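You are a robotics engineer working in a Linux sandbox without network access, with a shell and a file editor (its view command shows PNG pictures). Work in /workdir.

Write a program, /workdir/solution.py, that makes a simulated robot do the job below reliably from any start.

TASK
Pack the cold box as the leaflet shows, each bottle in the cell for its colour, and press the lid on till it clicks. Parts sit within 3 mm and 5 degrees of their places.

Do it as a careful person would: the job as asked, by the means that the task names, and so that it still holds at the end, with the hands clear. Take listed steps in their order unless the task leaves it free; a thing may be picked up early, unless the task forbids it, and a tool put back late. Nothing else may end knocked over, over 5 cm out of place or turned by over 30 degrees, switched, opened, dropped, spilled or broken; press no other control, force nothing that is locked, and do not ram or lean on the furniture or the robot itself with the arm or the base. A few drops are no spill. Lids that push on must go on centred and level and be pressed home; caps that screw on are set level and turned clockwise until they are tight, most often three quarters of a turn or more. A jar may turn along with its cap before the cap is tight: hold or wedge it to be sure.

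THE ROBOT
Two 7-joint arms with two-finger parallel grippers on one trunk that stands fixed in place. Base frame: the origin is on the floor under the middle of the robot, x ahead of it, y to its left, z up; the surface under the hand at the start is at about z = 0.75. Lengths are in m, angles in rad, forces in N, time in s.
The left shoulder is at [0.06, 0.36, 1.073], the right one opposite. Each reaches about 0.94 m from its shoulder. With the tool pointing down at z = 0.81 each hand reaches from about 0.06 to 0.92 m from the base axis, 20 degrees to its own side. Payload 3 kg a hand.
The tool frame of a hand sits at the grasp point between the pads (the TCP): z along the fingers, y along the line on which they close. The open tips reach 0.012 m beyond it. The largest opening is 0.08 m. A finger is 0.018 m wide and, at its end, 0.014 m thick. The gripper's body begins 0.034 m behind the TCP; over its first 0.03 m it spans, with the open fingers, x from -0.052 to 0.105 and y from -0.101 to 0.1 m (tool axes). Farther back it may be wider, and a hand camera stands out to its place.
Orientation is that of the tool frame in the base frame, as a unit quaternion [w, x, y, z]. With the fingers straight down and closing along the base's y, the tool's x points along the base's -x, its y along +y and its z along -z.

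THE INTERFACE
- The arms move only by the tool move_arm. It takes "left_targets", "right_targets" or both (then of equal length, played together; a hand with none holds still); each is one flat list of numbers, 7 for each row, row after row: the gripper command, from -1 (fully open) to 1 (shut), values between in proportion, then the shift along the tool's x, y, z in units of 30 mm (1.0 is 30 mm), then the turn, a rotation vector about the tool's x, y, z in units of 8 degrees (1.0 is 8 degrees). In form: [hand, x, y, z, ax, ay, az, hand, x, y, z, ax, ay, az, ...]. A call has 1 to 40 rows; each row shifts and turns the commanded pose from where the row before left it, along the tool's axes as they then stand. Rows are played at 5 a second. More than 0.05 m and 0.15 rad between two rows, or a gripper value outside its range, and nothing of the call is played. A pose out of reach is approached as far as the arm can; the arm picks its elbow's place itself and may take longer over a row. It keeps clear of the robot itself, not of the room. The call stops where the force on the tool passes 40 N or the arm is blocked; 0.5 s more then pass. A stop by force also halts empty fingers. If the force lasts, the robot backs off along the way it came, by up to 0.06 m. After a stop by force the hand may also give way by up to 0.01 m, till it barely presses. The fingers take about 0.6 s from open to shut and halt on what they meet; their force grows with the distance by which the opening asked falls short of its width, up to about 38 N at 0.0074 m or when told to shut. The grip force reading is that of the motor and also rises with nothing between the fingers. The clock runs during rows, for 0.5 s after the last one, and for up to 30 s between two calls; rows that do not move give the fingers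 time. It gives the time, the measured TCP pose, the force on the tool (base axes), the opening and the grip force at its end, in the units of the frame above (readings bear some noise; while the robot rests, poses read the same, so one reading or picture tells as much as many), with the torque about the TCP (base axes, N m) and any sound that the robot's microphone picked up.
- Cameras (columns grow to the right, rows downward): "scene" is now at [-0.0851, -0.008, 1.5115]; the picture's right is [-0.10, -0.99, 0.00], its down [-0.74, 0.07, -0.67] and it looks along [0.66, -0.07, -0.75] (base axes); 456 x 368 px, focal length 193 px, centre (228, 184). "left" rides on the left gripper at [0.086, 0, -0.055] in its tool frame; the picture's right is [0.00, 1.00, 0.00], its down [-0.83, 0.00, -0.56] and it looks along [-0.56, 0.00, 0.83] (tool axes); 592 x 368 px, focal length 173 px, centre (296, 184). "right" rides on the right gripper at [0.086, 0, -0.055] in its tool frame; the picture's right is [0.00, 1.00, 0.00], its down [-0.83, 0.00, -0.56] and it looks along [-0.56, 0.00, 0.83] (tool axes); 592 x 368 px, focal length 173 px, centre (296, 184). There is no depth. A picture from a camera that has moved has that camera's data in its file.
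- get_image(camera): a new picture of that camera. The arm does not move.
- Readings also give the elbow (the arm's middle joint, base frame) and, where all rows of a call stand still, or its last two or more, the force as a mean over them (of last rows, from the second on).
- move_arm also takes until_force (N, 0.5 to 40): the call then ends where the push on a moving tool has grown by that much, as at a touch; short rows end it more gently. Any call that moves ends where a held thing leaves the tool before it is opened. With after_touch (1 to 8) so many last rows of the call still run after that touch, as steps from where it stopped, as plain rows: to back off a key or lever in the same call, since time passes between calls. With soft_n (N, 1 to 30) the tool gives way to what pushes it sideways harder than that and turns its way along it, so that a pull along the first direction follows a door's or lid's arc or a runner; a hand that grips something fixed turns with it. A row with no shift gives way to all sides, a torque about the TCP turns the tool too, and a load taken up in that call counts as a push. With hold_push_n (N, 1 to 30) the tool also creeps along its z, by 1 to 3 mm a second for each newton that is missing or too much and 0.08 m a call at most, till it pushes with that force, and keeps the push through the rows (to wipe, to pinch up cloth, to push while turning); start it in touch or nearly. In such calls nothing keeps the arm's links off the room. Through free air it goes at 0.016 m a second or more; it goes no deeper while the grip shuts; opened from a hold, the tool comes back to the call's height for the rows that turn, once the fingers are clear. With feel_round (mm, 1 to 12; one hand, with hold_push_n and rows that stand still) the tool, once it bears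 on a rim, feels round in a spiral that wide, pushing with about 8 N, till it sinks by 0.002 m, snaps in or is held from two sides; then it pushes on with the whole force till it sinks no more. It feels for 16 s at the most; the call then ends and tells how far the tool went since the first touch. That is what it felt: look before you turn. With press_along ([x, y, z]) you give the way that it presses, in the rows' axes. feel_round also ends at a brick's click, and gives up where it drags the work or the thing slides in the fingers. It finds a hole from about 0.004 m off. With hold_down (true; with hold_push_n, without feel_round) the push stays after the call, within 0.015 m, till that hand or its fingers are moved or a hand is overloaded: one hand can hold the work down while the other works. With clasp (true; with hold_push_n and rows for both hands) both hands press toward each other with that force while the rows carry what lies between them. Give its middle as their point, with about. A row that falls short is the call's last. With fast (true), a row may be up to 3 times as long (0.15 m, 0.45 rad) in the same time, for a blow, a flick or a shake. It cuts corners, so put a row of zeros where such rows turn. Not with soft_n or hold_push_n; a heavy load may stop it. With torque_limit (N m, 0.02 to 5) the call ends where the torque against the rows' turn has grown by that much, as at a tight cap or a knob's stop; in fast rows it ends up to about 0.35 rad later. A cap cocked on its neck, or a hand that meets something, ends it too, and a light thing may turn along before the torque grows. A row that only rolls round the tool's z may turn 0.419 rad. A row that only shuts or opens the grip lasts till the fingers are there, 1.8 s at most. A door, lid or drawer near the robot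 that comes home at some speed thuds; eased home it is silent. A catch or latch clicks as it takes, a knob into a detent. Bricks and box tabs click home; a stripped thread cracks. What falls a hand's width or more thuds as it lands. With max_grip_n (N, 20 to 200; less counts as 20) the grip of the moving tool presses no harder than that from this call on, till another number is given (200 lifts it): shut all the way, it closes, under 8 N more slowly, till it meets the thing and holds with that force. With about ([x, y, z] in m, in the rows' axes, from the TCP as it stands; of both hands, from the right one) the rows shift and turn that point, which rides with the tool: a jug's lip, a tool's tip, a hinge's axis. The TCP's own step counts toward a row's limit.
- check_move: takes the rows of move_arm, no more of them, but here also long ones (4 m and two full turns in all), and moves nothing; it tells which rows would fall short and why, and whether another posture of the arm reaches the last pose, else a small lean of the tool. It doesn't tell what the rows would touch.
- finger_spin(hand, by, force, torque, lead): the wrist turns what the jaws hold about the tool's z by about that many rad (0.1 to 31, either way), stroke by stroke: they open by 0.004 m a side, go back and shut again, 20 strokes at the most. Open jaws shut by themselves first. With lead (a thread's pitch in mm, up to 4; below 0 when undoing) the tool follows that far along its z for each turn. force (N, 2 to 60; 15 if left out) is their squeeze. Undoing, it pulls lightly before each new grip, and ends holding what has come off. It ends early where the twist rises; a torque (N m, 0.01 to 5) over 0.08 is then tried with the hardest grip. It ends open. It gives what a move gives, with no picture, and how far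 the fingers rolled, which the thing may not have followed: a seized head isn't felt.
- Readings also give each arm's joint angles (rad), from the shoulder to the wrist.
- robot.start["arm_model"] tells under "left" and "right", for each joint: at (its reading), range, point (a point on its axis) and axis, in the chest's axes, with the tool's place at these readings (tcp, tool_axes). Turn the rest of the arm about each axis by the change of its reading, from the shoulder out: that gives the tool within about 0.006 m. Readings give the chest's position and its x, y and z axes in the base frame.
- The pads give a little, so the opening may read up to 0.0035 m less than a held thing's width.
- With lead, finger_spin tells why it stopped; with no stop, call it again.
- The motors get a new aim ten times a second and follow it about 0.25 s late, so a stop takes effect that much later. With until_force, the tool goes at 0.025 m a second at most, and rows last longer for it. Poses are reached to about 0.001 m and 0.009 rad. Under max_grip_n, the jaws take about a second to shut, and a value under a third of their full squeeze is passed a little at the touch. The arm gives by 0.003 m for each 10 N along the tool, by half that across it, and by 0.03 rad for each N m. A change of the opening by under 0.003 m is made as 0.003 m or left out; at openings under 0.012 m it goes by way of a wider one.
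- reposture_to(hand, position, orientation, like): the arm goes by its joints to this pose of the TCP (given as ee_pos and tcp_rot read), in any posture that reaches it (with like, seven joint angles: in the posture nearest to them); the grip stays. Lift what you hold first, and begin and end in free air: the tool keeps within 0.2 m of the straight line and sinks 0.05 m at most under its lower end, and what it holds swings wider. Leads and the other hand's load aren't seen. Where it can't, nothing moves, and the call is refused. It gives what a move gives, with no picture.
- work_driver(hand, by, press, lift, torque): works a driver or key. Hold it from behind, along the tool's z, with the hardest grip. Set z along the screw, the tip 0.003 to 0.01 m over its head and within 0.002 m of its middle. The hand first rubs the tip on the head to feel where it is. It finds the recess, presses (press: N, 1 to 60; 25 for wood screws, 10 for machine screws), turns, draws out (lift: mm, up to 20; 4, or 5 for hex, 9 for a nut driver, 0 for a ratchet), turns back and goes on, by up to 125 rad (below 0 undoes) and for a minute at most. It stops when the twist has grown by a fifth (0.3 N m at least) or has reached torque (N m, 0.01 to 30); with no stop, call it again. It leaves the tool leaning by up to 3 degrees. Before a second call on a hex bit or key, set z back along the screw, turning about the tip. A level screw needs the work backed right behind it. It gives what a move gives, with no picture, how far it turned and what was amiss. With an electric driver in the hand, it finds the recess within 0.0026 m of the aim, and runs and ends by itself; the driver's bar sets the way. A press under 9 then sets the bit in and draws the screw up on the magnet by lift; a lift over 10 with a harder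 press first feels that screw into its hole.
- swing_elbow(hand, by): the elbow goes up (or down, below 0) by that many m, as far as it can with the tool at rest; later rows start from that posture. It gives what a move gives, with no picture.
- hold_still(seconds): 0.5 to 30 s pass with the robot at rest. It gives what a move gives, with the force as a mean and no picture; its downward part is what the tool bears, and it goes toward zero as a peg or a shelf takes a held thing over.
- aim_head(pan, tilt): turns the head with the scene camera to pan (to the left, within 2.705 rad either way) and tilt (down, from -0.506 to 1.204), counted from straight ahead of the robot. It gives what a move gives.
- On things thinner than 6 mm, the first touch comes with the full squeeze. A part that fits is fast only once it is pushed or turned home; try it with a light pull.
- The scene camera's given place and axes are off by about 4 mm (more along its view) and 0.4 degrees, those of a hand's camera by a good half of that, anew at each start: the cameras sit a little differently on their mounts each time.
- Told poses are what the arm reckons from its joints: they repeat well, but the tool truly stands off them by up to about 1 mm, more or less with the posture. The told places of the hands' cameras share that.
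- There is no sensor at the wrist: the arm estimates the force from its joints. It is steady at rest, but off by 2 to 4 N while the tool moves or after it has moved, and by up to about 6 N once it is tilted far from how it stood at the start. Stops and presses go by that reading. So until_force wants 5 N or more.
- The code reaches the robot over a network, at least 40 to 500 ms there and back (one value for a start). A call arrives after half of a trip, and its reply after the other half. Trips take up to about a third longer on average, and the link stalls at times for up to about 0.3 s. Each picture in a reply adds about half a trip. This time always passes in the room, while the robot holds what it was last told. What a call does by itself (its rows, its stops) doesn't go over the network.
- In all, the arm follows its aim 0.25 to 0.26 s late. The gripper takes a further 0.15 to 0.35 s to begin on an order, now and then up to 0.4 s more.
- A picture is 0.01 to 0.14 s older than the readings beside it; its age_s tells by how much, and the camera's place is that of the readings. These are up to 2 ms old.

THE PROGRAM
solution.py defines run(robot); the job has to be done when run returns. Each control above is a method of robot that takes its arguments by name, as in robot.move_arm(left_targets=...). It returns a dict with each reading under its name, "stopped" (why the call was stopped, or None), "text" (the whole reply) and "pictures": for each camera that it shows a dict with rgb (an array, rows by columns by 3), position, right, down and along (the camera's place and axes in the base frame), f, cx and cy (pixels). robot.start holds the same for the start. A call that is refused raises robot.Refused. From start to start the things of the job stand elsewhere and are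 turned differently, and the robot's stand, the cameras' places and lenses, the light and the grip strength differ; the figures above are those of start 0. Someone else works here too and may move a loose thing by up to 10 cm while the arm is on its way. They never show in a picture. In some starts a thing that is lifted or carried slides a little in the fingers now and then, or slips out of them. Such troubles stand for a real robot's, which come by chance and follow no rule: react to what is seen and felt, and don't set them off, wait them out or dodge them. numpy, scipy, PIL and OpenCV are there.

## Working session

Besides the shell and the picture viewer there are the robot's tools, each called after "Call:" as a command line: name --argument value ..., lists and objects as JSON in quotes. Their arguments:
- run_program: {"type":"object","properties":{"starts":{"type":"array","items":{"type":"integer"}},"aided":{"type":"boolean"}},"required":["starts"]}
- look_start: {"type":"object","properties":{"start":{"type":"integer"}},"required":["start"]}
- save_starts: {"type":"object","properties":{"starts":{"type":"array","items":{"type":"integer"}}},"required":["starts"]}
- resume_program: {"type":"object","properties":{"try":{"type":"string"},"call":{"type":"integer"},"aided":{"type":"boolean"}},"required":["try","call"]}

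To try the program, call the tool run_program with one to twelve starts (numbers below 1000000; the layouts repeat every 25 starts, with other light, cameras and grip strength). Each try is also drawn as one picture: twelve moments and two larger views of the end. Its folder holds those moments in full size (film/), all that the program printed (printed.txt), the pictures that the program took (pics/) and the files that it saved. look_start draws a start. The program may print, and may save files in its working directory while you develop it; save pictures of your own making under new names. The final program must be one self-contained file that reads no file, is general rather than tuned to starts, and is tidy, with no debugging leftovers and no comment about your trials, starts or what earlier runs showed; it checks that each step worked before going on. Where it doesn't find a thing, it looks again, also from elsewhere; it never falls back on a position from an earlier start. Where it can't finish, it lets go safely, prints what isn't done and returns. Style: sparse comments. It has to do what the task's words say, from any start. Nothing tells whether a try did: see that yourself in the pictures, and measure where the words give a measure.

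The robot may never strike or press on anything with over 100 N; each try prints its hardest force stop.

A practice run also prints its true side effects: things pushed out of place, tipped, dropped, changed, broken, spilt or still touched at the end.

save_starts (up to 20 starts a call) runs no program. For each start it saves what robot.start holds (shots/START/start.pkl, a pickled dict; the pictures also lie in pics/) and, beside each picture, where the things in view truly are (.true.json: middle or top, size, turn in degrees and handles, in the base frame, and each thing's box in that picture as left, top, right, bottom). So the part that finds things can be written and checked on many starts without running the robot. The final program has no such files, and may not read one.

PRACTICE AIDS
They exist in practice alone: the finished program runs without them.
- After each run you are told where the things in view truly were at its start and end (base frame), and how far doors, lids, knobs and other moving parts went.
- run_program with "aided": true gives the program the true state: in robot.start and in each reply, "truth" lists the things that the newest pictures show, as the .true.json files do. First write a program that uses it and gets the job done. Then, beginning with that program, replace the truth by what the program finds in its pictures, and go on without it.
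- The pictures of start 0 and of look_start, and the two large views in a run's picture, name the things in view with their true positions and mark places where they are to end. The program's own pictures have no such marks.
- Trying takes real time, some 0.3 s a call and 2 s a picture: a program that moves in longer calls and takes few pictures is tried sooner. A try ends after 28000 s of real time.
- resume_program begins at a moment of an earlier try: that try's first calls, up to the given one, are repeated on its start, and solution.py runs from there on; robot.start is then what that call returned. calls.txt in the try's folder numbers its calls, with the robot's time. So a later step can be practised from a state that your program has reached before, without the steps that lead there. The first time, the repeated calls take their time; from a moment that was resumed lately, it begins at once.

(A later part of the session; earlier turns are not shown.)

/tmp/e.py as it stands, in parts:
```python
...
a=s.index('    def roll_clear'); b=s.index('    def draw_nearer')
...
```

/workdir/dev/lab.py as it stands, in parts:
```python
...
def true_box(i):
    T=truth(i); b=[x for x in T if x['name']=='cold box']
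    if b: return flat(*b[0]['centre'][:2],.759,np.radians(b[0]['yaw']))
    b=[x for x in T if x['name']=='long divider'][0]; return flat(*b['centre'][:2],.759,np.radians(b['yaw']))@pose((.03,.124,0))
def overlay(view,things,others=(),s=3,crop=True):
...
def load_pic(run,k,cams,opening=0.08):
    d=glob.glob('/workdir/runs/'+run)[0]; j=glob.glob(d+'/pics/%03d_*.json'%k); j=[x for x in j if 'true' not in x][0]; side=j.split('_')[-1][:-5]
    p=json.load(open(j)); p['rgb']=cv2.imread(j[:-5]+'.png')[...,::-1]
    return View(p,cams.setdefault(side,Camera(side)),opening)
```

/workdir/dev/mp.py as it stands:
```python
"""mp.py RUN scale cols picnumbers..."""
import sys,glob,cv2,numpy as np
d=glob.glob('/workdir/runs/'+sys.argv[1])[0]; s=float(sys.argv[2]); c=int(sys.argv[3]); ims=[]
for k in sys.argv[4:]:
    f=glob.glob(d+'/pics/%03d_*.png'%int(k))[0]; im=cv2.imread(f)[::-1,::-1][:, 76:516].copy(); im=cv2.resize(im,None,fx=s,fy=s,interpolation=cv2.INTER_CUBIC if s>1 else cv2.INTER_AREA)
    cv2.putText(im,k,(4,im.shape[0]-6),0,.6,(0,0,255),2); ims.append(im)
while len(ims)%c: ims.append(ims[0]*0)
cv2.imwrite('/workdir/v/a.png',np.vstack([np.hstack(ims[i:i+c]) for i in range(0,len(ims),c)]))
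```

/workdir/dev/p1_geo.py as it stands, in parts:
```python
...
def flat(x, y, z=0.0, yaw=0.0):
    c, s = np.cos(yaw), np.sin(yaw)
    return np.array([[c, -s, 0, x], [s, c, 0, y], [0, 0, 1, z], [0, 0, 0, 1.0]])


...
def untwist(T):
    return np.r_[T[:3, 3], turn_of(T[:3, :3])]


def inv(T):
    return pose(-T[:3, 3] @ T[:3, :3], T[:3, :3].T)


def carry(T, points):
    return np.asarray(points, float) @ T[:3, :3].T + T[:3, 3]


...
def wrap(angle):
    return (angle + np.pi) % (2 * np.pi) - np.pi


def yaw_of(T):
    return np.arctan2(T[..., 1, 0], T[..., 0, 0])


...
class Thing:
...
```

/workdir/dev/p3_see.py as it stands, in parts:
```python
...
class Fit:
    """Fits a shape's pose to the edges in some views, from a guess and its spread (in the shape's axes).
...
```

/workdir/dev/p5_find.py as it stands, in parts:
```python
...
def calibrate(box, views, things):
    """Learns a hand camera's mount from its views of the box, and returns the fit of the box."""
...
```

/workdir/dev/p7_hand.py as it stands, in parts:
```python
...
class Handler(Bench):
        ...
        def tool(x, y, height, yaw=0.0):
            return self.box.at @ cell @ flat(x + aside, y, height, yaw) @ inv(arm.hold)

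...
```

Call:
run_program --starts '[187,188,189,190,191,192,193,194,195,196,197,198]'

```text
start 187: the program ran to its end; ended at 560 s after 286 calls; force stops 0; side effects: none; picture: runs/074_start187/film.png
truly, at the start (base frame, m): long divider middle [0.672, 0.219, 0.787], turned -135.0 degrees; short divider middle [0.679, 0.304, 0.787], turned -135.0 degrees; short divider middle [0.587, 0.212, 0.787], turned -135.0 degrees; ice pack middle [0.469, 0.047, 0.802], turned -135.0 degrees; ice pack middle [0.412, -0.009, 0.802], turned -135.0 degrees; pink yoghurt bottle middle [0.601, -0.138, 0.805], turned 2.0 degrees; yellow yoghurt bottle middle [0.435, -0.117, 0.805], turned -62.0 degrees; green yoghurt bottle middle [0.525, -0.055, 0.805], turned -27.0 degrees; yellow yoghurt bottle middle [0.642, -0.062, 0.805], turned 12.0 degrees; green yoghurt bottle middle [0.516, -0.186, 0.805], turned -103.0 degrees; pink yoghurt bottle middle [0.353, -0.029, 0.805], turned 143.0 degrees; temperature logger middle [0.539, 0.104, 0.803], turned -135.0 degrees; cold box lid middle [0.909, 0.378, 0.795], turned -33.0 degrees; cold box leaflet middle [0.656, -0.3, 0.883], turned -135.0 degrees; packing board middle [0.695, 0.154, 0.767], turned -135.0 degrees
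truly, at the end (base frame, m): cold box lid middle [0.739, 0.108, 0.869], turned 45.0 degrees
The box is packed and shut.

start 188: the program ran to its end; ended at 725 s after 327 calls; force stops 0; side effects: none; picture: runs/074_start188/film.png
truly, at the start (base frame, m): long divider middle [0.708, 0.042, 0.787], turned -135.0 degrees; short divider middle [0.714, 0.127, 0.787], turned -135.0 degrees; short divider middle [0.622, 0.035, 0.787], turned -135.0 degrees; ice pack middle [0.504, -0.129, 0.802], turned -135.0 degrees; ice pack middle [0.448, -0.186, 0.802], turned -135.0 degrees; pink yoghurt bottle middle [0.609, -0.291, 0.805], turned -135.0 degrees; yellow yoghurt bottle middle [0.472, -0.308, 0.805], turned 32.0 degrees; green yoghurt bottle middle [0.602, -0.147, 0.805], turned 59.0 degrees; yellow yoghurt bottle middle [0.694, -0.245, 0.805], turned -88.0 degrees; green yoghurt bottle middle [0.605, -0.435, 0.789], turned 19.0 degrees; pink yoghurt bottle middle [0.569, -0.223, 0.805], turned -158.0 degrees; temperature logger middle [0.575, -0.073, 0.803], turned -135.0 degrees; cold box lid middle [0.89, 0.25, 0.795], turned 44.0 degrees; cold box leaflet middle [0.709, -0.499, 0.883], turned -136.0 degrees; packing board middle [0.73, -0.023, 0.767], turned -135.0 degrees; cold box middle [0.774, -0.067, 0.801], turned -135.0 degrees
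truly, at the end (base frame, m): cold box lid middle [0.775, -0.066, 0.869], turned -135.0 degrees; cold box leaflet middle [0.709, -0.499, 0.883], turned -136.0 degrees
The box is packed and shut.

start 189: the program ran to its end; ended at 672 s after 337 calls; force stops 0; side effects: none; picture: runs/074_start189/film.png
truly, at the start (base frame, m): long divider middle [0.708, 0.042, 0.787], turned -135.0 degrees; short divider middle [0.714, 0.127, 0.787], turned -135.0 degrees; short divider middle [0.622, 0.035, 0.787], turned -135.0 degrees; ice pack middle [0.504, -0.129, 0.802], turned -135.0 degrees; ice pack middle [0.448, -0.186, 0.802], turned -135.0 degrees; pink yoghurt bottle middle [0.609, -0.291, 0.805], turned -135.0 degrees; yellow yoghurt bottle middle [0.389, -0.338, 0.771], turned -45.0 degrees; green yoghurt bottle middle [0.615, -0.17, 0.805], turned -99.0 degrees; yellow yoghurt bottle middle [0.682, -0.228, 0.805], turned -132.0 degrees; green yoghurt bottle middle [0.54, -0.37, 0.805], turned 138.0 degrees; pink yoghurt bottle middle [0.509, -0.253, 0.805], turned 126.0 degrees; temperature logger middle [0.575, -0.073, 0.803], turned -135.0 degrees; cold box lid middle [0.948, 0.178, 0.795], turned -12.0 degrees; packing board middle [0.73, -0.023, 0.767], turned -135.0 degrees; cold box middle [0.774, -0.067, 0.801], turned -135.0 degrees; cold box leaflet middle [0.724, -0.51, 0.883], turned -137.0 degrees
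truly, at the end (base frame, m): ice pack middle [0.85, 0.01, 0.818], turned 45.0 degrees; ice pack middle [0.7, -0.142, 0.818], turned -135.0 degrees; pink yoghurt bottle middle [0.829, -0.049, 0.821], turned 150.0 degrees; yellow yoghurt bottle middle [0.792, -0.013, 0.821], turned -34.0 degrees; green yoghurt bottle middle [0.758, -0.121, 0.821], turned -99.0 degrees; yellow yoghurt bottle middle [0.793, -0.086, 0.821], turned -132.0 degrees; green yoghurt bottle middle [0.758, -0.049, 0.821], turned 138.0 degrees; pink yoghurt bottle middle [0.722, -0.085, 0.821], turned 111.0 degrees; cold box lid middle [0.775, -0.067, 0.869], turned 45.0 degrees; cold box leaflet middle [0.724, -0.51, 0.883], turned -137.0 degrees
The box is packed and shut.

start 190: the program ran to its end; ended at 807 s after 371 calls; force stops 0; side effects: none; picture: runs/074_start190/film.png
truly, at the start (base frame, m): long divider middle [0.672, 0.148, 0.787], turned -135.0 degrees; short divider middle [0.679, 0.233, 0.787], turned -135.0 degrees; short divider middle [0.587, 0.142, 0.787], turned -135.0 degrees; ice pack middle [0.469, -0.023, 0.802], turned -135.0 degrees; ice pack middle [0.412, -0.08, 0.802], turned -135.0 degrees; pink yoghurt bottle middle [0.573, -0.184, 0.805], turned -135.0 degrees; yellow yoghurt bottle middle [0.514, -0.118, 0.805], turned 167.0 degrees; green yoghurt bottle middle [0.494, 0.062, 0.805], turned -148.0 degrees; yellow yoghurt bottle middle [0.627, -0.131, 0.805], turned -135.0 degrees; green yoghurt bottle middle [0.456, -0.336, 0.796], turned 100.0 degrees; pink yoghurt bottle middle [0.287, -0.154, 0.771], turned -43.0 degrees; temperature logger middle [0.54, 0.033, 0.803], turned -135.0 degrees; cold box lid middle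 [0.902, 0.289, 0.795], turned -7.0 degrees; cold box leaflet middle [0.655, -0.372, 0.883], turned -133.0 degrees; packing board middle [0.695, 0.083, 0.767], turned -135.0 degrees; cold box middle [0.739, 0.039, 0.801], turned -135.0 degrees
truly, at the end (base frame, m): cold box lid middle [0.739, 0.038, 0.869], turned 45.0 degrees; cold box leaflet middle [0.655, -0.372, 0.883], turned -133.0 degrees
Trying again: the left hand did not get through (stopped in row 5 (left hand): the held thing left the tool; the commanded pose is now the measured one).
Trying again: the yellow bottle did not come up.
The box is packed and shut.

start 191: the program ran to its end; ended at 639 s after 298 calls; force stops 0; side effects: none; picture: runs/074_start191/film.png
truly, at the start (base frame, m): long divider middle [0.371, 0.53, 0.787], turned -90.0 degrees; short divider middle [0.315, 0.595, 0.787], turned -90.0 degrees; short divider middle [0.315, 0.465, 0.787], turned -90.0 degrees; ice pack middle [0.348, 0.265, 0.802], turned -90.0 degrees; ice pack middle [0.348, 0.185, 0.802], turned -90.0 degrees; pink yoghurt bottle middle [0.625, 0.233, 0.79], turned 163.0 degrees; yellow yoghurt bottle middle [0.44, 0.048, 0.771], turned 1.0 degrees; green yoghurt bottle middle [0.398, 0.313, 0.805], turned -89.0 degrees; yellow yoghurt bottle middle [0.575, 0.319, 0.805], turned -11.0 degrees; green yoghurt bottle middle [0.568, 0.12, 0.805], turned -178.0 degrees; pink yoghurt bottle middle [0.501, 0.232, 0.805], turned -14.0 degrees; temperature logger middle [0.358, 0.355, 0.803], turned -90.0 degrees; cold box lid middle [0.449, 0.812, 0.795], turned -70.0 degrees; cold box middle [0.495, 0.5, 0.801], turned -90.0 degrees; packing board middle [0.433, 0.5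, 0.767], turned -90.0 degrees; cold box leaflet middle [0.742, 0.147, 0.883], turned -90.0 degrees
truly, at the end (base frame, m): cold box lid middle [0.496, 0.499, 0.869], turned -90.0 degrees; cold box middle [0.496, 0.499, 0.801], turned -90.0 degrees; packing board middle [0.433, 0.5, 0.767], turned -90.0 degrees; woven sack middle [0.792, 0.605, 1.122]
The box is packed and shut.

start 192: the program ran to its end; ended at 679 s after 299 calls; force stops 0; side effects: none; picture: runs/074_start192/film.png
truly, at the start (base frame, m): long divider middle [0.708, 0.183, 0.787], turned -135.0 degrees; short divider middle [0.714, 0.269, 0.787], turned -135.0 degrees; short divider middle [0.622, 0.177, 0.787], turned -135.0 degrees; ice pack middle [0.504, 0.012, 0.802], turned -135.0 degrees; ice pack middle [0.448, -0.045, 0.802], turned -135.0 degrees; pink yoghurt bottle middle [0.491, -0.285, 0.796], turned -63.0 degrees; yellow yoghurt bottle middle [0.542, -0.095, 0.805], turned 141.0 degrees; green yoghurt bottle middle [0.532, 0.114, 0.805], turned -33.0 degrees; yellow yoghurt bottle middle [0.632, -0.259, 0.797], turned -131.0 degrees; green yoghurt bottle middle [0.556, -0.202, 0.805], turned -135.0 degrees; pink yoghurt bottle middle [0.4, -0.071, 0.805], turned 176.0 degrees; temperature logger middle [0.575, 0.069, 0.803], turned -135.0 degrees; cold box lid middle [0.901, 0.38, 0.795], turned -138.0 degrees; cold box leaflet middle [0.694, -0.338, 0.883], turned -135.0 degrees; packing board middle [0.73, 0.118, 0.767], turned -135.0 degrees; cold box middle [0.774, 0.074, 0.801], turned -135.0 degrees
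truly, at the end (base frame, m): cold box lid middle [0.775, 0.074, 0.869], turned -135.0 degrees
The box is packed and shut.

start 193: the program ran to its end; ended at 742 s after 349 calls; force stops 0; side effects: none; picture: runs/074_start193/film.png
truly, at the start (base frame, m): long divider middle [0.672, 0.077, 0.787], turned -135.0 degrees; short divider middle [0.679, 0.163, 0.787], turned -135.0 degrees; short divider middle [0.587, 0.071, 0.787], turned -135.0 degrees; ice pack middle [0.469, -0.094, 0.802], turned -135.0 degrees; ice pack middle [0.412, -0.151, 0.802], turned -135.0 degrees; pink yoghurt bottle middle [0.617, -0.241, 0.805], turned -47.0 degrees; yellow yoghurt bottle middle [0.373, -0.326, 0.771], turned 131.0 degrees; green yoghurt bottle middle [0.337, -0.163, 0.805], turned 110.0 degrees; yellow yoghurt bottle middle [0.652, -0.191, 0.805], turned -39.0 degrees; green yoghurt bottle middle [0.566, -0.314, 0.805], turned 111.0 degrees; pink yoghurt bottle middle [0.518, -0.2, 0.805], turned -135.0 degrees; temperature logger middle [0.54, -0.037, 0.803], turned -135.0 degrees; cold box lid middle [0.947, 0.267, 0.795], turned 147.0 degrees; packing board middle [0.695, 0.012, 0.767], turned -135.0 degrees; cold box middle [0.739, -0.032, 0.801], turned -135.0 degrees; cold box leaflet middle [0.659, -0.444, 0.883], turned -135.0 degrees
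truly, at the end (base frame, m): cold box lid middle [0.74, -0.032, 0.869], turned -135.0 degrees; cold box leaflet middle [0.659, -0.444, 0.883], turned -135.0 degrees
Trying again: the green bottle did not come up.
The box is packed and shut.

start 194: the program ran to its end; ended at 658 s after 327 calls; force stops 0; side effects: none; picture: runs/074_start194/film.png
truly, at the start (base frame, m): long divider middle [0.672, 0.148, 0.787], turned -135.0 degrees; short divider middle [0.679, 0.233, 0.787], turned -135.0 degrees; short divider middle [0.587, 0.142, 0.787], turned -135.0 degrees; ice pack middle [0.469, -0.023, 0.802], turned -135.0 degrees; ice pack middle [0.412, -0.08, 0.802], turned -135.0 degrees; pink yoghurt bottle middle [0.573, -0.184, 0.805], turned -135.0 degrees; yellow yoghurt bottle middle [0.402, -0.27, 0.771], turned -42.0 degrees; green yoghurt bottle middle [0.495, 0.081, 0.805], turned -150.0 degrees; yellow yoghurt bottle middle [0.627, -0.131, 0.805], turned -135.0 degrees; green yoghurt bottle middle [0.52, -0.237, 0.805], turned -135.0 degrees; pink yoghurt bottle middle [0.385, -0.158, 0.805], turned 121.0 degrees; temperature logger middle [0.54, 0.033, 0.803], turned -135.0 degrees; cold box lid middle [0.964, 0.33, 0.795], turned -62.0 degrees; cold box leaflet middle [0.678, -0.396, 0.883], turned -133.0 degrees; cold box middle [0.739, 0.039, 0.801], turned -135.0 degrees; packing board middle [0.695, 0.083, 0.767], turned -135.0 degrees
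truly, at the end (base frame, m): cold box lid middle [0.739, 0.04, 0.869], turned 45.0 degrees; cold box leaflet middle [0.678, -0.396, 0.883], turned -133.0 degrees
The box is packed and shut.

start 195: the program ran to its end; ended at 799 s after 360 calls; force stops 0; side effects: none; picture: runs/074_start195/film.png
truly, at the start (base frame, m): long divider middle [0.708, 0.042, 0.787], turned -135.0 degrees; short divider middle [0.714, 0.127, 0.787], turned -135.0 degrees; short divider middle [0.622, 0.035, 0.787], turned -135.0 degrees; ice pack middle [0.504, -0.129, 0.802], turned -135.0 degrees; ice pack middle [0.448, -0.186, 0.802], turned -135.0 degrees; pink yoghurt bottle middle [0.609, -0.291, 0.805], turned -135.0 degrees; yellow yoghurt bottle middle [0.517, -0.298, 0.805], turned 48.0 degrees; green yoghurt bottle middle [0.439, -0.264, 0.805], turned 132.0 degrees; yellow yoghurt bottle middle [0.726, -0.3, 0.795], turned 153.0 degrees; green yoghurt bottle middle [0.537, -0.378, 0.805], turned -35.0 degrees; pink yoghurt bottle middle [0.321, -0.256, 0.771], turned -45.0 degrees; temperature logger middle [0.575, -0.073, 0.803], turned -135.0 degrees; cold box lid middle [0.949, 0.229, 0.795], turned -124.0 degrees; cold box leaflet middle [0.694, -0.48, 0.883], turned -135.0 degrees; packing board middle [0.73, -0.023, 0.767], turned -135.0 degrees; cold box middle [0.774, -0.067, 0.801], turned -135.0 degrees
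truly, at the end (base frame, m): cold box lid middle [0.776, -0.067, 0.869], turned 45.0 degrees; cold box leaflet middle [0.694, -0.48, 0.883], turned -135.0 degrees
The box is packed and shut.

start 196: the program ran to its end; ended at 885 s after 477 calls; force stops 0; side effects: none; picture: runs/074_start196/film.png
truly, at the start (base frame, m): long divider middle [0.371, 0.53, 0.787], turned -90.0 degrees; short divider middle [0.315, 0.595, 0.787], turned -90.0 degrees; short divider middle [0.315, 0.465, 0.787], turned -90.0 degrees; ice pack middle [0.348, 0.265, 0.802], turned -90.0 degrees; ice pack middle [0.348, 0.185, 0.802], turned -90.0 degrees; pink yoghurt bottle middle [0.605, 0.342, 0.796], turned 85.0 degrees; yellow yoghurt bottle middle [0.418, 0.125, 0.805], turned -55.0 degrees; green yoghurt bottle middle [0.445, 0.294, 0.805], turned -118.0 degrees; yellow yoghurt bottle middle [0.536, 0.3, 0.805], turned -90.0 degrees; green yoghurt bottle middle [0.554, 0.12, 0.805], turned -12.0 degrees; pink yoghurt bottle middle [0.486, 0.222, 0.805], turned -78.0 degrees; temperature logger middle [0.358, 0.355, 0.803], turned -90.0 degrees; cold box lid middle [0.392, 0.818, 0.795], turned -65.0 degrees; cold box middle [0.495, 0.5, 0.801], turned -90.0 degrees; packing board middle [0.433, 0.5, 0.767], turned -90.0 degrees; woven sack middle [0.792, 0.605, 1.122]
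truly, at the end (base frame, m): cold box lid middle [0.495, 0.501, 0.869], turned -90.0 degrees; cold box middle [0.495, 0.501, 0.801], turned -90.0 degrees; packing board middle [0.433, 0.5, 0.767], turned -90.0 degrees; woven sack middle [0.792, 0.605, 1.122]
Trying again: the long divider stands 47 mm too high.
Trying again: the long divider stands 45 mm too high.
Trying again: the left hand did not get through (stopped in row 5 (left hand): the held thing left the tool; the commanded pose is now the measured one).
Trying again: no free way for the pink bottle.
The box is packed and shut.

start 197: the program ran to its end; ended at 652 s after 325 calls; force stops 0; side effects: none; picture: runs/074_start197/film.png
truly, at the start (base frame, m): long divider middle [0.708, 0.183, 0.787], turned -135.0 degrees; short divider middle [0.714, 0.269, 0.787], turned -135.0 degrees; short divider middle [0.622, 0.177, 0.787], turned -135.0 degrees; ice pack middle [0.504, 0.012, 0.802], turned -135.0 degrees; ice pack middle [0.448, -0.045, 0.802], turned -135.0 degrees; pink yoghurt bottle middle [0.487, -0.307, 0.796], turned 21.0 degrees; yellow yoghurt bottle middle [0.467, -0.141, 0.805], turned 166.0 degrees; green yoghurt bottle middle [0.562, -0.053, 0.805], turned -37.0 degrees; yellow yoghurt bottle middle [0.672, -0.12, 0.805], turned 149.0 degrees; green yoghurt bottle middle [0.582, -0.193, 0.805], turned -26.0 degrees; pink yoghurt bottle middle [0.534, 0.098, 0.805], turned -34.0 degrees; temperature logger middle [0.575, 0.069, 0.803], turned -135.0 degrees; cold box lid middle [0.957, 0.311, 0.795], turned -80.0 degrees; packing board middle [0.73, 0.118, 0.767], turned -135.0 degrees; cold box leaflet middle [0.694, -0.338, 0.883], turned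 -135.0 degrees; cold box middle [0.774, 0.074, 0.801], turned -135.0 degrees
truly, at the end (base frame, m): cold box lid middle [0.776, 0.074, 0.869], turned 45.0 degrees
The box is packed and shut.

start 198: the program ran to its end; ended at 541 s after 301 calls; force stops 0; side effects: none; picture: runs/074_start198/film.png
truly, at the start (base frame, m): long divider middle [0.421, 0.53, 0.787], turned -90.0 degrees; short divider middle [0.365, 0.595, 0.787], turned -90.0 degrees; short divider middle [0.365, 0.465, 0.787], turned -90.0 degrees; ice pack middle [0.398, 0.265, 0.802], turned -90.0 degrees; ice pack middle [0.398, 0.185, 0.802], turned -90.0 degrees; pink yoghurt bottle middle [0.586, 0.225, 0.805], turned -90.0 degrees; yellow yoghurt bottle middle [0.508, 0.15, 0.805], turned -90.0 degrees; green yoghurt bottle middle [0.498, 0.255, 0.805], turned 3.0 degrees; yellow yoghurt bottle middle [0.586, 0.3, 0.805], turned -90.0 degrees; green yoghurt bottle middle [0.613, 0.04, 0.796], turned -51.0 degrees; pink yoghurt bottle middle [0.425, 0.131, 0.805], turned -126.0 degrees; temperature logger middle [0.408, 0.355, 0.803], turned -90.0 degrees; cold box lid middle [0.543, 0.841, 0.795], turned 82.0 degrees; cold box leaflet middle [0.78, 0.152, 0.883], turned -90.0 degrees; packing board middle [0.483, 0.5, 0.767], turned -90.0 degrees; cold box middle [0.545, 0.5, 0.801], turned -90.0 degrees
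truly, at the end (base frame, m): cold box lid middle [0.546, 0.499, 0.869], turned 90.0 degrees; cold box middle [0.546, 0.499, 0.801], turned -90.0 degrees; packing board middle [0.483, 0.5, 0.767], turned -90.0 degrees
Trying again: the left hand did not get through (stopped in row 1 (left hand): the held thing left the tool; the commanded pose is now the measured one).
The box is packed and shut.
```

```bash
cd /workdir/dev; python chk.py '074_*'; cp /workdir/v/a.png /workdir/v/b.png; ls /workdir/runs/074_start196/pics | grep png | sed 's/.png//' | sort -n | head -70 | tr '\n' ' '
```

```text
000_left 000_right 000_scene 004_left 006_left 009_left 011_left 014_left 016_left 019_left 021_left 024_left 026_left 029_left 031_left 039_left 041_left 053_left 055_left 058_left 060_left 063_left 065_left 068_left 070_left 072_left 076_left 078_left 085_left 088_left 092_left 099_left 103_left 112_left 118_left 126_left 130_left 132_left 134_left 136_left 144_left 146_left 149_left 151_left 153_left 156_left 162_left 164_left 174_left 176_left 178_left 181_left 187_left 189_left 201_left 203_left 206_left 208_left 215_left 217_left 228_left 230_left 232_left 235_left 241_left 243_left 253_left 255_left 258_left 264_left 
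```

View /workdir/v/b.png

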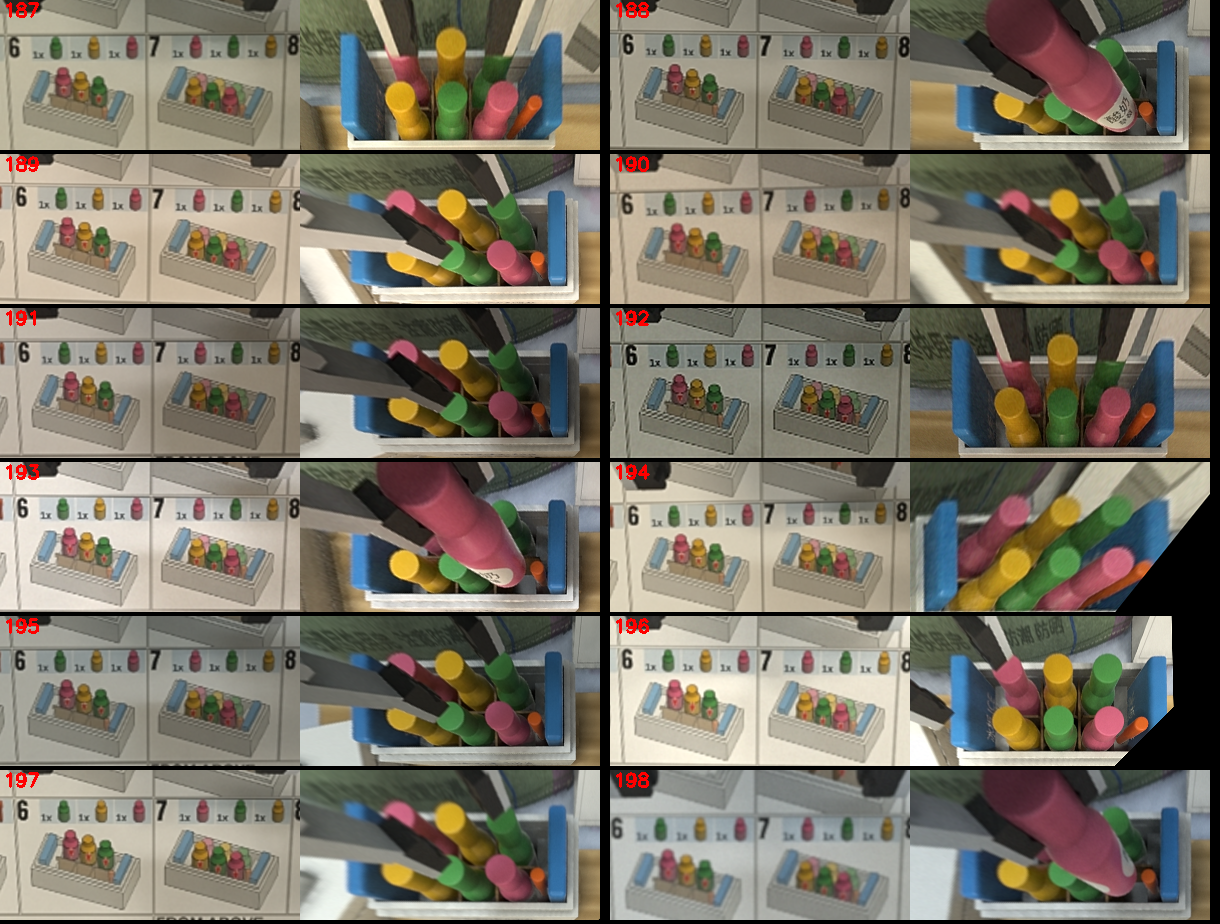

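```bash
cd /workdir/dev; python mp.py 074_start196 0.75 5 29 31 39 41 53 55 76 78 85 88 92 99 103 112 118 126 130 134 144 146; sed -n 28,145p /workdir/runs/074_start196/calls.txt | awk '{printf "%s:%s:%s ", $1,$2,substr($4,1,1)}'
```

```text
28:52.6:m 29:54.0:m 30:56.5:m 31:56.6:g 32:57.7:m 33:57.8:g 34:58.8:m 35:59.9:m 36:66.7:m 37:73.6:m 38:75.0:m 39:78.0:m 40:79.6:m 41:79.7:g 42:83.1:m 43:83.2:g 44:85.7:m 45:85.9:g 46:88.4:m 47:88.5:g 48:91.1:m 49:91.2:g 50:94.6:m 51:94.8:g 52:96.6:m 53:96.8:g 54:99.0:m 55:99.1:g 56:101.7:m 57:101.8:g 58:108.2:m 59:108.3:g 60:111.3:m 61:111.6:g 62:112.6:m 63:115.2:m 64:117.0:m 65:118.5:m 66:120.6:m 67:120.7:g 68:121.7:m 69:121.8:g 70:122.8:m 71:124.0:m 72:124.8:m 73:125.0:g 74:125.9:m 75:127.0:m 76:133.8:m 77:135.1:m 78:135.9:m 79:136.1:g 80:137.1:m 81:138.4:m 82:139.2:m 83:139.3:g 84:140.3:m 85:141.3:m 86:148.2:m 87:149.2:m 88:154.4:m 89:155.2:m 90:155.3:g 91:156.3:m 92:157.4:m 93:161.2:m 94:162.0:m 95:162.2:g 96:163.2:m 97:164.3:m 98:171.1:m 99:172.8:m 100:174.7:m 101:176.1:m 102:176.2:g 103:179.1:m 104:181.3:m 105:181.4:g 106:183.9:m 107:184.1:g 108:186.5:m 109:186.6:g 110:189.2:m 111:189.3:g 112:191.1:m 113:192.3:r 114:193.4:r 115:194.7:r 116:195.9:r 117:198.6:m 118:198.7:g 119:200.6:m 120:200.7:g 121:203.0:m 122:203.2:g 123:205.8:m 124:205.9:g 125:212.6:m 126:212.7:g 127:215.7:m 128:215.8:g 129:216.8:m 130:219.5:m 131:221.1:m 132:222.6:m 133:224.7:m 134:224.9:g 135:225.9:m 136:226.0:g 137:227.1:m 138:228.2:m 139:235.0:m 140:241.9:m 141:243.3:m 142:245.0:m 143:246.4:m 144:246.5:g 145:250.3:m 
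```

View /workdir/v/a.png

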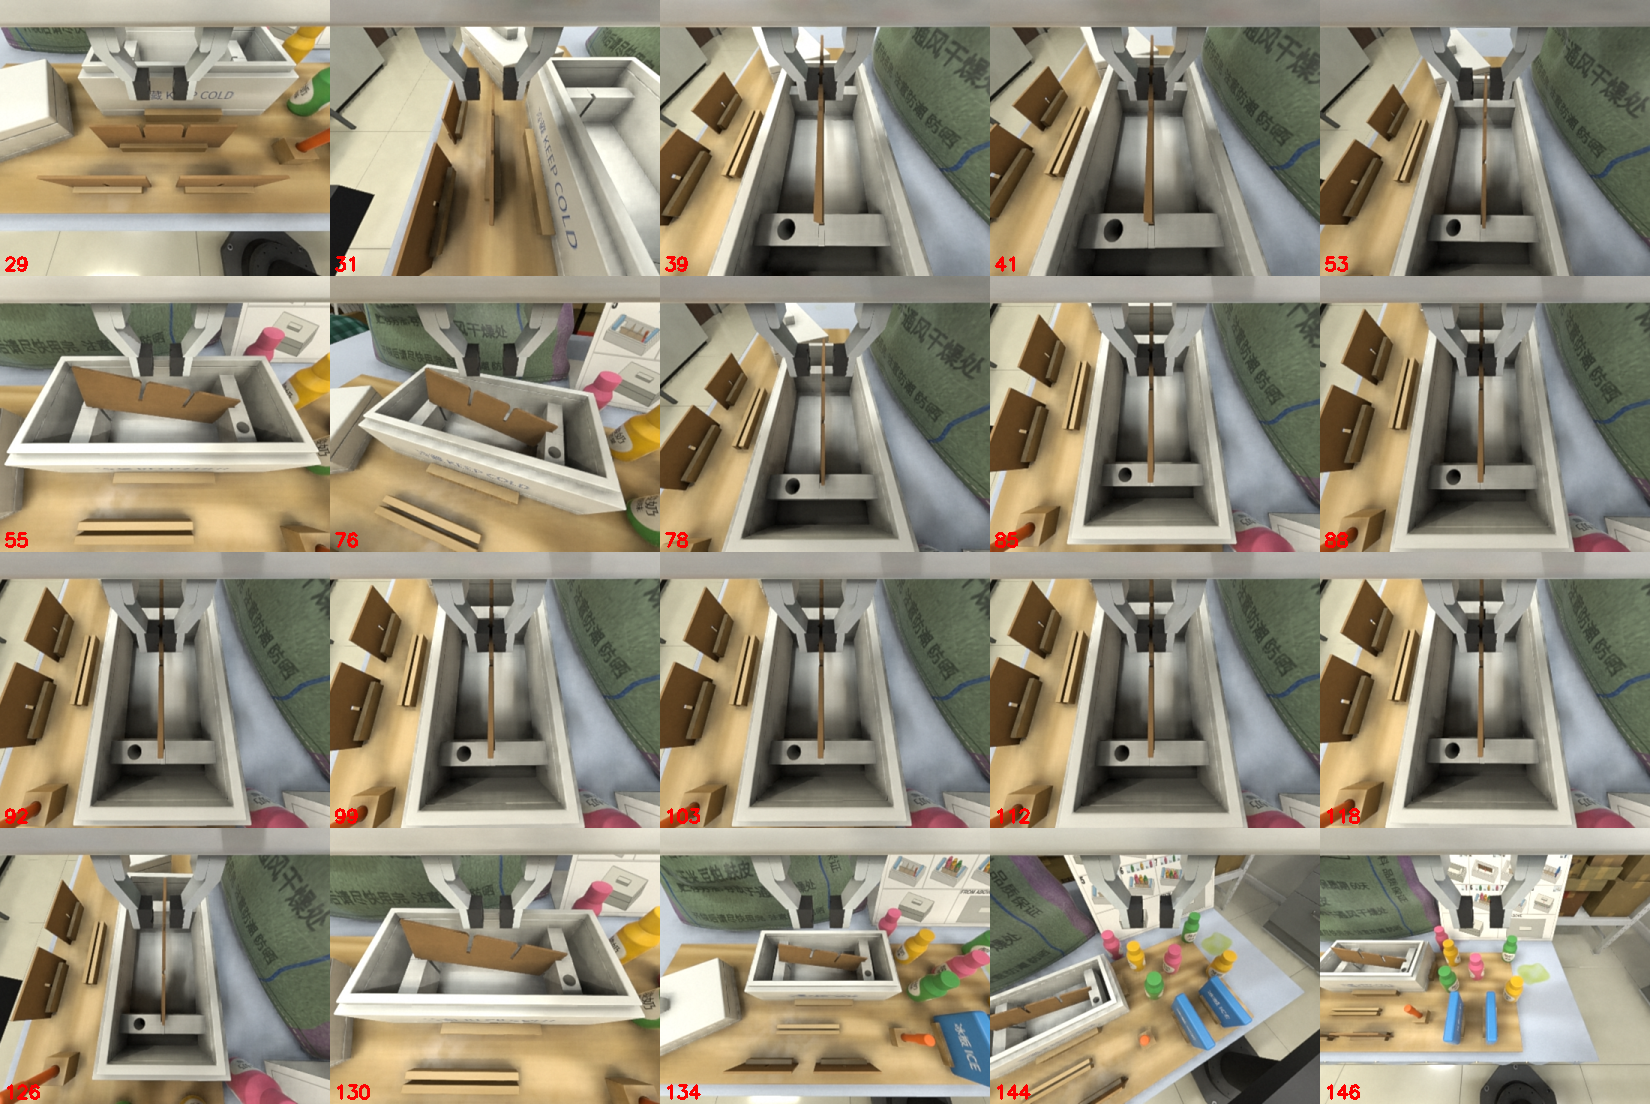

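```bash
cd /workdir/dev; cat > t88.py <<'E'
from lab import *
run='074_start196'; cams={}; B=true_box(196)
print(B[:3,3])
def off(T): return (untwist(inv(B)@T)*1e3).round(1)
box=Thing('box',B@flat(.002,.002)); things=[Thing('board',B),Thing('backdrop',B)]
f=calibrate(box,[load_pic(run,k,cams) for k in (4,6,9)],things); print('left',off(f.at),untwist(cams['left'].mount)*1e3,f.matches)
box.at=board=f.at
card=Thing('long divider',board@flat(-.03,-.124))
V=[load_pic(run,k,cams,0.017) for k in (29,31)]
fit=Fit(card.shape,card.at,(0.002, 0.0015, 0.0007, 0.02, 0.01, 0.012),V,things+[box]); print('card',fit.moved*1e3,fit.matches,fit.doubt*1e3)
ims=[overlay(V[0],[Thing('long divider',fit.at)],s=5)]
for k in (39,41,85,88,92,99,103):
    v=load_pic(run,k,cams,0.003)
    fit=Fit(box.shape,board,(0.0015,0.0015,0.001,0.003,0.003,0.005),[v],things,jitter=0); print(k,off(fit.at),round(fit.match,2),fit.count,'tool',(carry(inv(B),v.tool[:3,3])*1e3).round(1),'yaw',round(1e3*wrap(2*yaw_of(inv(B)@v.tool))/2,1))
    if k in (41,): ims.append(overlay(v,[Thing('box',fit.at)],s=4))
H=max(i.shape[0] for i in ims); a=np.hstack([np.pad(i,((0,H-i.shape[0]),(0,0),(0,0))) for i in ims])
cv2.imwrite('/workdir/v/a.png',cv2.resize(a,None,fx=.8,fy=.8,interpolation=cv2.INTER_AREA))
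E
python t88.py; cd /workdir/runs; grep -h -A6 "PLAN long" 070_*/log.txt | grep -i "refit" | cut -c1-150 | head -12; for d in 070_*; do awk '/PLAN long/{p=1} /PLAN short/{p=0} p&&/TRU|down/' $d/log.txt | cut -c1-130 | head -2; done
```

```text
[0.495 0.5   0.759]
    calib 0.02 0.953 -0.0264 [-2.3  0.3  1.   0.3 -1.9  0.8]
    calib 0.0006 0.952 -0.000628 [-2.3  0.3  1.   0.3 -1.9  0.8]
left [ 0.6 -0.7 -0.  -1.3  0.1 -3.4] [-2.29310185  0.32039948  0.98220103  0.29428137 -1.8638224   0.80811735] [np.float64(0.9575896810866789), np.float64(0.9539604405872524), np.float64(0.9298918584694064)]
card [ 0.5215695   0.21679176  0.10024417 -5.61261815 -2.6626581  -1.98282135] [np.float64(0.9337156855776191), np.float64(0.8963852731591471)] [0.29960385 0.29762185 0.36771874 2.46002751 2.18594681 0.9778595 ]
39 [ 0.5 -0.4  0.2  1.5  0.3 -2.7] 0.83 520 tool [ -0.4  -0.4 128. ] yaw 0.7
41 [ 0.4 -0.6  0.1  1.   1.5 -2.7] 0.78 512 tool [ -0.6  -1.  120.2] yaw -8.0
85 [ 0.  -1.  -0.6 -0.9 -0.7 -2.3] 0.92 592 tool [  1.8  -0.6 125.5] yaw -2.6
88 [ 0.2 -0.5 -0.3  0.6  0.2 -3.4] 0.87 569 tool [  1.2  -0.7 117.1] yaw -2.1
92 [-0.1 -0.6 -0.5  0.1 -0.  -3.2] 0.92 559 tool [  1.2  -0.9 120.3] yaw -2.4
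99 [ 0.  -0.8 -1.1 -0.7 -0.1 -3.2] 0.89 553 tool [  0.4  -0.6 116.7] yaw -11.7
103 [ 0.1 -0.7 -0.4  0.4 -0.2 -2.7] 0.92 563 tool [  1.6  -0.6 119.9] yaw -3.0
 63.4 #33 v14 refit long divider [91.1 92.0] 371 [0.5 -0.1 0.5 -5.0 4.3 -0.1] 207 208 1
 73.5 #33 v14 refit long divider [93.0 84.6] 377 [0.2 0.2 0.4 4.5 -1.2 0.2] 176 176 1
 65.4 #32 v14 refit long divider [83.6 92.5] 378 [1.1 -0.0 0.6 7.6 -1.0 -2.0] 167 159 1
 48.3 #25 v11 refit long divider [83.6 95.9] 381 [0.1 0.1 1.1 8.4 -0.6 -0.4] 208 209 1
 59.0 #32 v14 refit long divider [93.2 90.3] 370 [-0.4 -1.0 0.5 0.2 -0.9 0.1] 193 195 1
 69.7 #33 v14 refit long divider [94.1 95.4] 388 [0.3 -0.0 0.5 7.0 0.4 -1.9] 217 218 1
 63.1 #32 v14 refit long divider [86.1 93.0] 371 [-0.1 0.1 0.2 4.8 -1.2 -2.7] 183 168 1
 70.8 #33 v14 refit long divider [91.1 91.7] 374 [0.0 -0.0 0.6 6.0 -3.5 -1.3] 211 202 1
 47.3 #25 v11 refit long divider [72.1 90.2] 372 [-0.2 0.1 0.5 1.3 -5.1 -0.1] 145 145 1
 62.0 #32 v14 refit long divider [80.7 96.1] 381 [-0.1 0.4 0.5 -5.0 -2.2 -3.8] 209 209 1
 45.0 #25 v11 refit long divider [91.6 96.3] 385 [-0.3 0.3 0.7 4.3 -0.7 -0.9] 223 224 1
 62.6 #33 v14 refit long divider [93.0 89.0] 367 [0.1 0.2 0.4 4.5 -3.1 -0.7] 187 186 1
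 90.5 #46 v16 down [0.2 -0.5 27.1] [0.6 0.4 -0.1] False
105.6 #46 v16 down [0.6 -0.2 27.5] [-1.9 0.1 0.4] False
 96.6 #45 v16 down [0.8 0.2 26.7] [-0.4 0.8 -0.3] False
 75.8 #38 v13 down [0.2 0.3 27.2] [-0.5 1.4 2.0] False
 86.3 #45 v16 down [1.0 0.6 27.4] [0.5 -2.8 0.1] False
 99.0 #46 v16 down [0.7 0.1 27.4] [0.5 1.0 2.0] False
 93.1 #45 v16 down [1.0 0.4 27.6] [1.1 -1.1 -2.8] False
101.1 #46 v16 down [0.6 -0.3 27.9] [0.1 -0.1 1.9] False
 61.8 #36 v13 down [0.4 -0.6 43.8] [1.1 0.9 -0.8] True
 80.4 #45 v15 down [-0.7 -0.1 28.1] [0.3 1.2 -1.8] False
 92.1 #45 v16 down [1.1 0.4 26.8] [1.7 0.6 0.9] False
 71.4 #38 v13 down [0.1 0.3 27.5] [-0.1 2.0 0.3] False
 89.2 #46 v16 down [-0.0 -0.2 27.4] [0.2 1.3 0.3] False
```

```bash
cd /workdir/runs; for r in 048 051 054 056 061 064 070 073 074; do for d in ${r}_*; do if grep -q "Stopped\|Traceback" $d/printed.txt; then echo "$d: $(grep 'Stopped\|Error' $d/printed.txt | cut -c1-110)"; fi; done; done; echo; cat 0{48,51,54,56,61,64,70,73,74}_*/printed.txt | grep "Trying again" | sed 's/(stopped in row [0-9]* ([a-z]* hand)//; s/pink\|green\|yellow//; s/[0-9]* mm//; s/left \|right //' | cut -c14-90 | sort | uniq -c | sort -rn
```

```text
048_start104: Stopped: no room for the fingers at the green bottle. Not done: green bottle, yellow bottle, green bottle, pin
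054_start119: Stopped: the yellow bottle is not in sight. Not done: yellow bottle, green bottle, pink bottle, lid.
054_start122: Stopped: the pink bottle is not in sight. Not done: pink bottle, lid.
056_start132: Stopped: the pink bottle is not in sight. Not done: pink bottle, lid.
064_start156: Stopped: no grip on the green bottle. Not done: green bottle, pink bottle, lid.
070_start172: Stopped: the short divider is not where it was. Not done: short divider, short divider, ice pack, ice pack, lo

     26  the  bottle is not in sight.
     16  the hand did not get through : the held thing left the tool; the commanded p
     13  the  bottle did not come up.
      9  no room for the fingers at the  bottle.
      8  the short divider is not where it was.
      8  the ice pack did not come up.
      8  no grip on the  bottle.
      6  the long divider stands  too high.
      5  something is in the way of the short divider.
      5  no free way for the  bottle.
      3  the short divider stands  too high.
      3  the short divider is not in sight.
      2  the lid does not go in.
      2  the fingers did not get down to the short divider.
      2  the fingers did not get down to the  bottle.
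      1  the short divider does not go in.
      1  the logger does not go in.
      1  the lid is not where it was.
      1  the lid did not come up.
```

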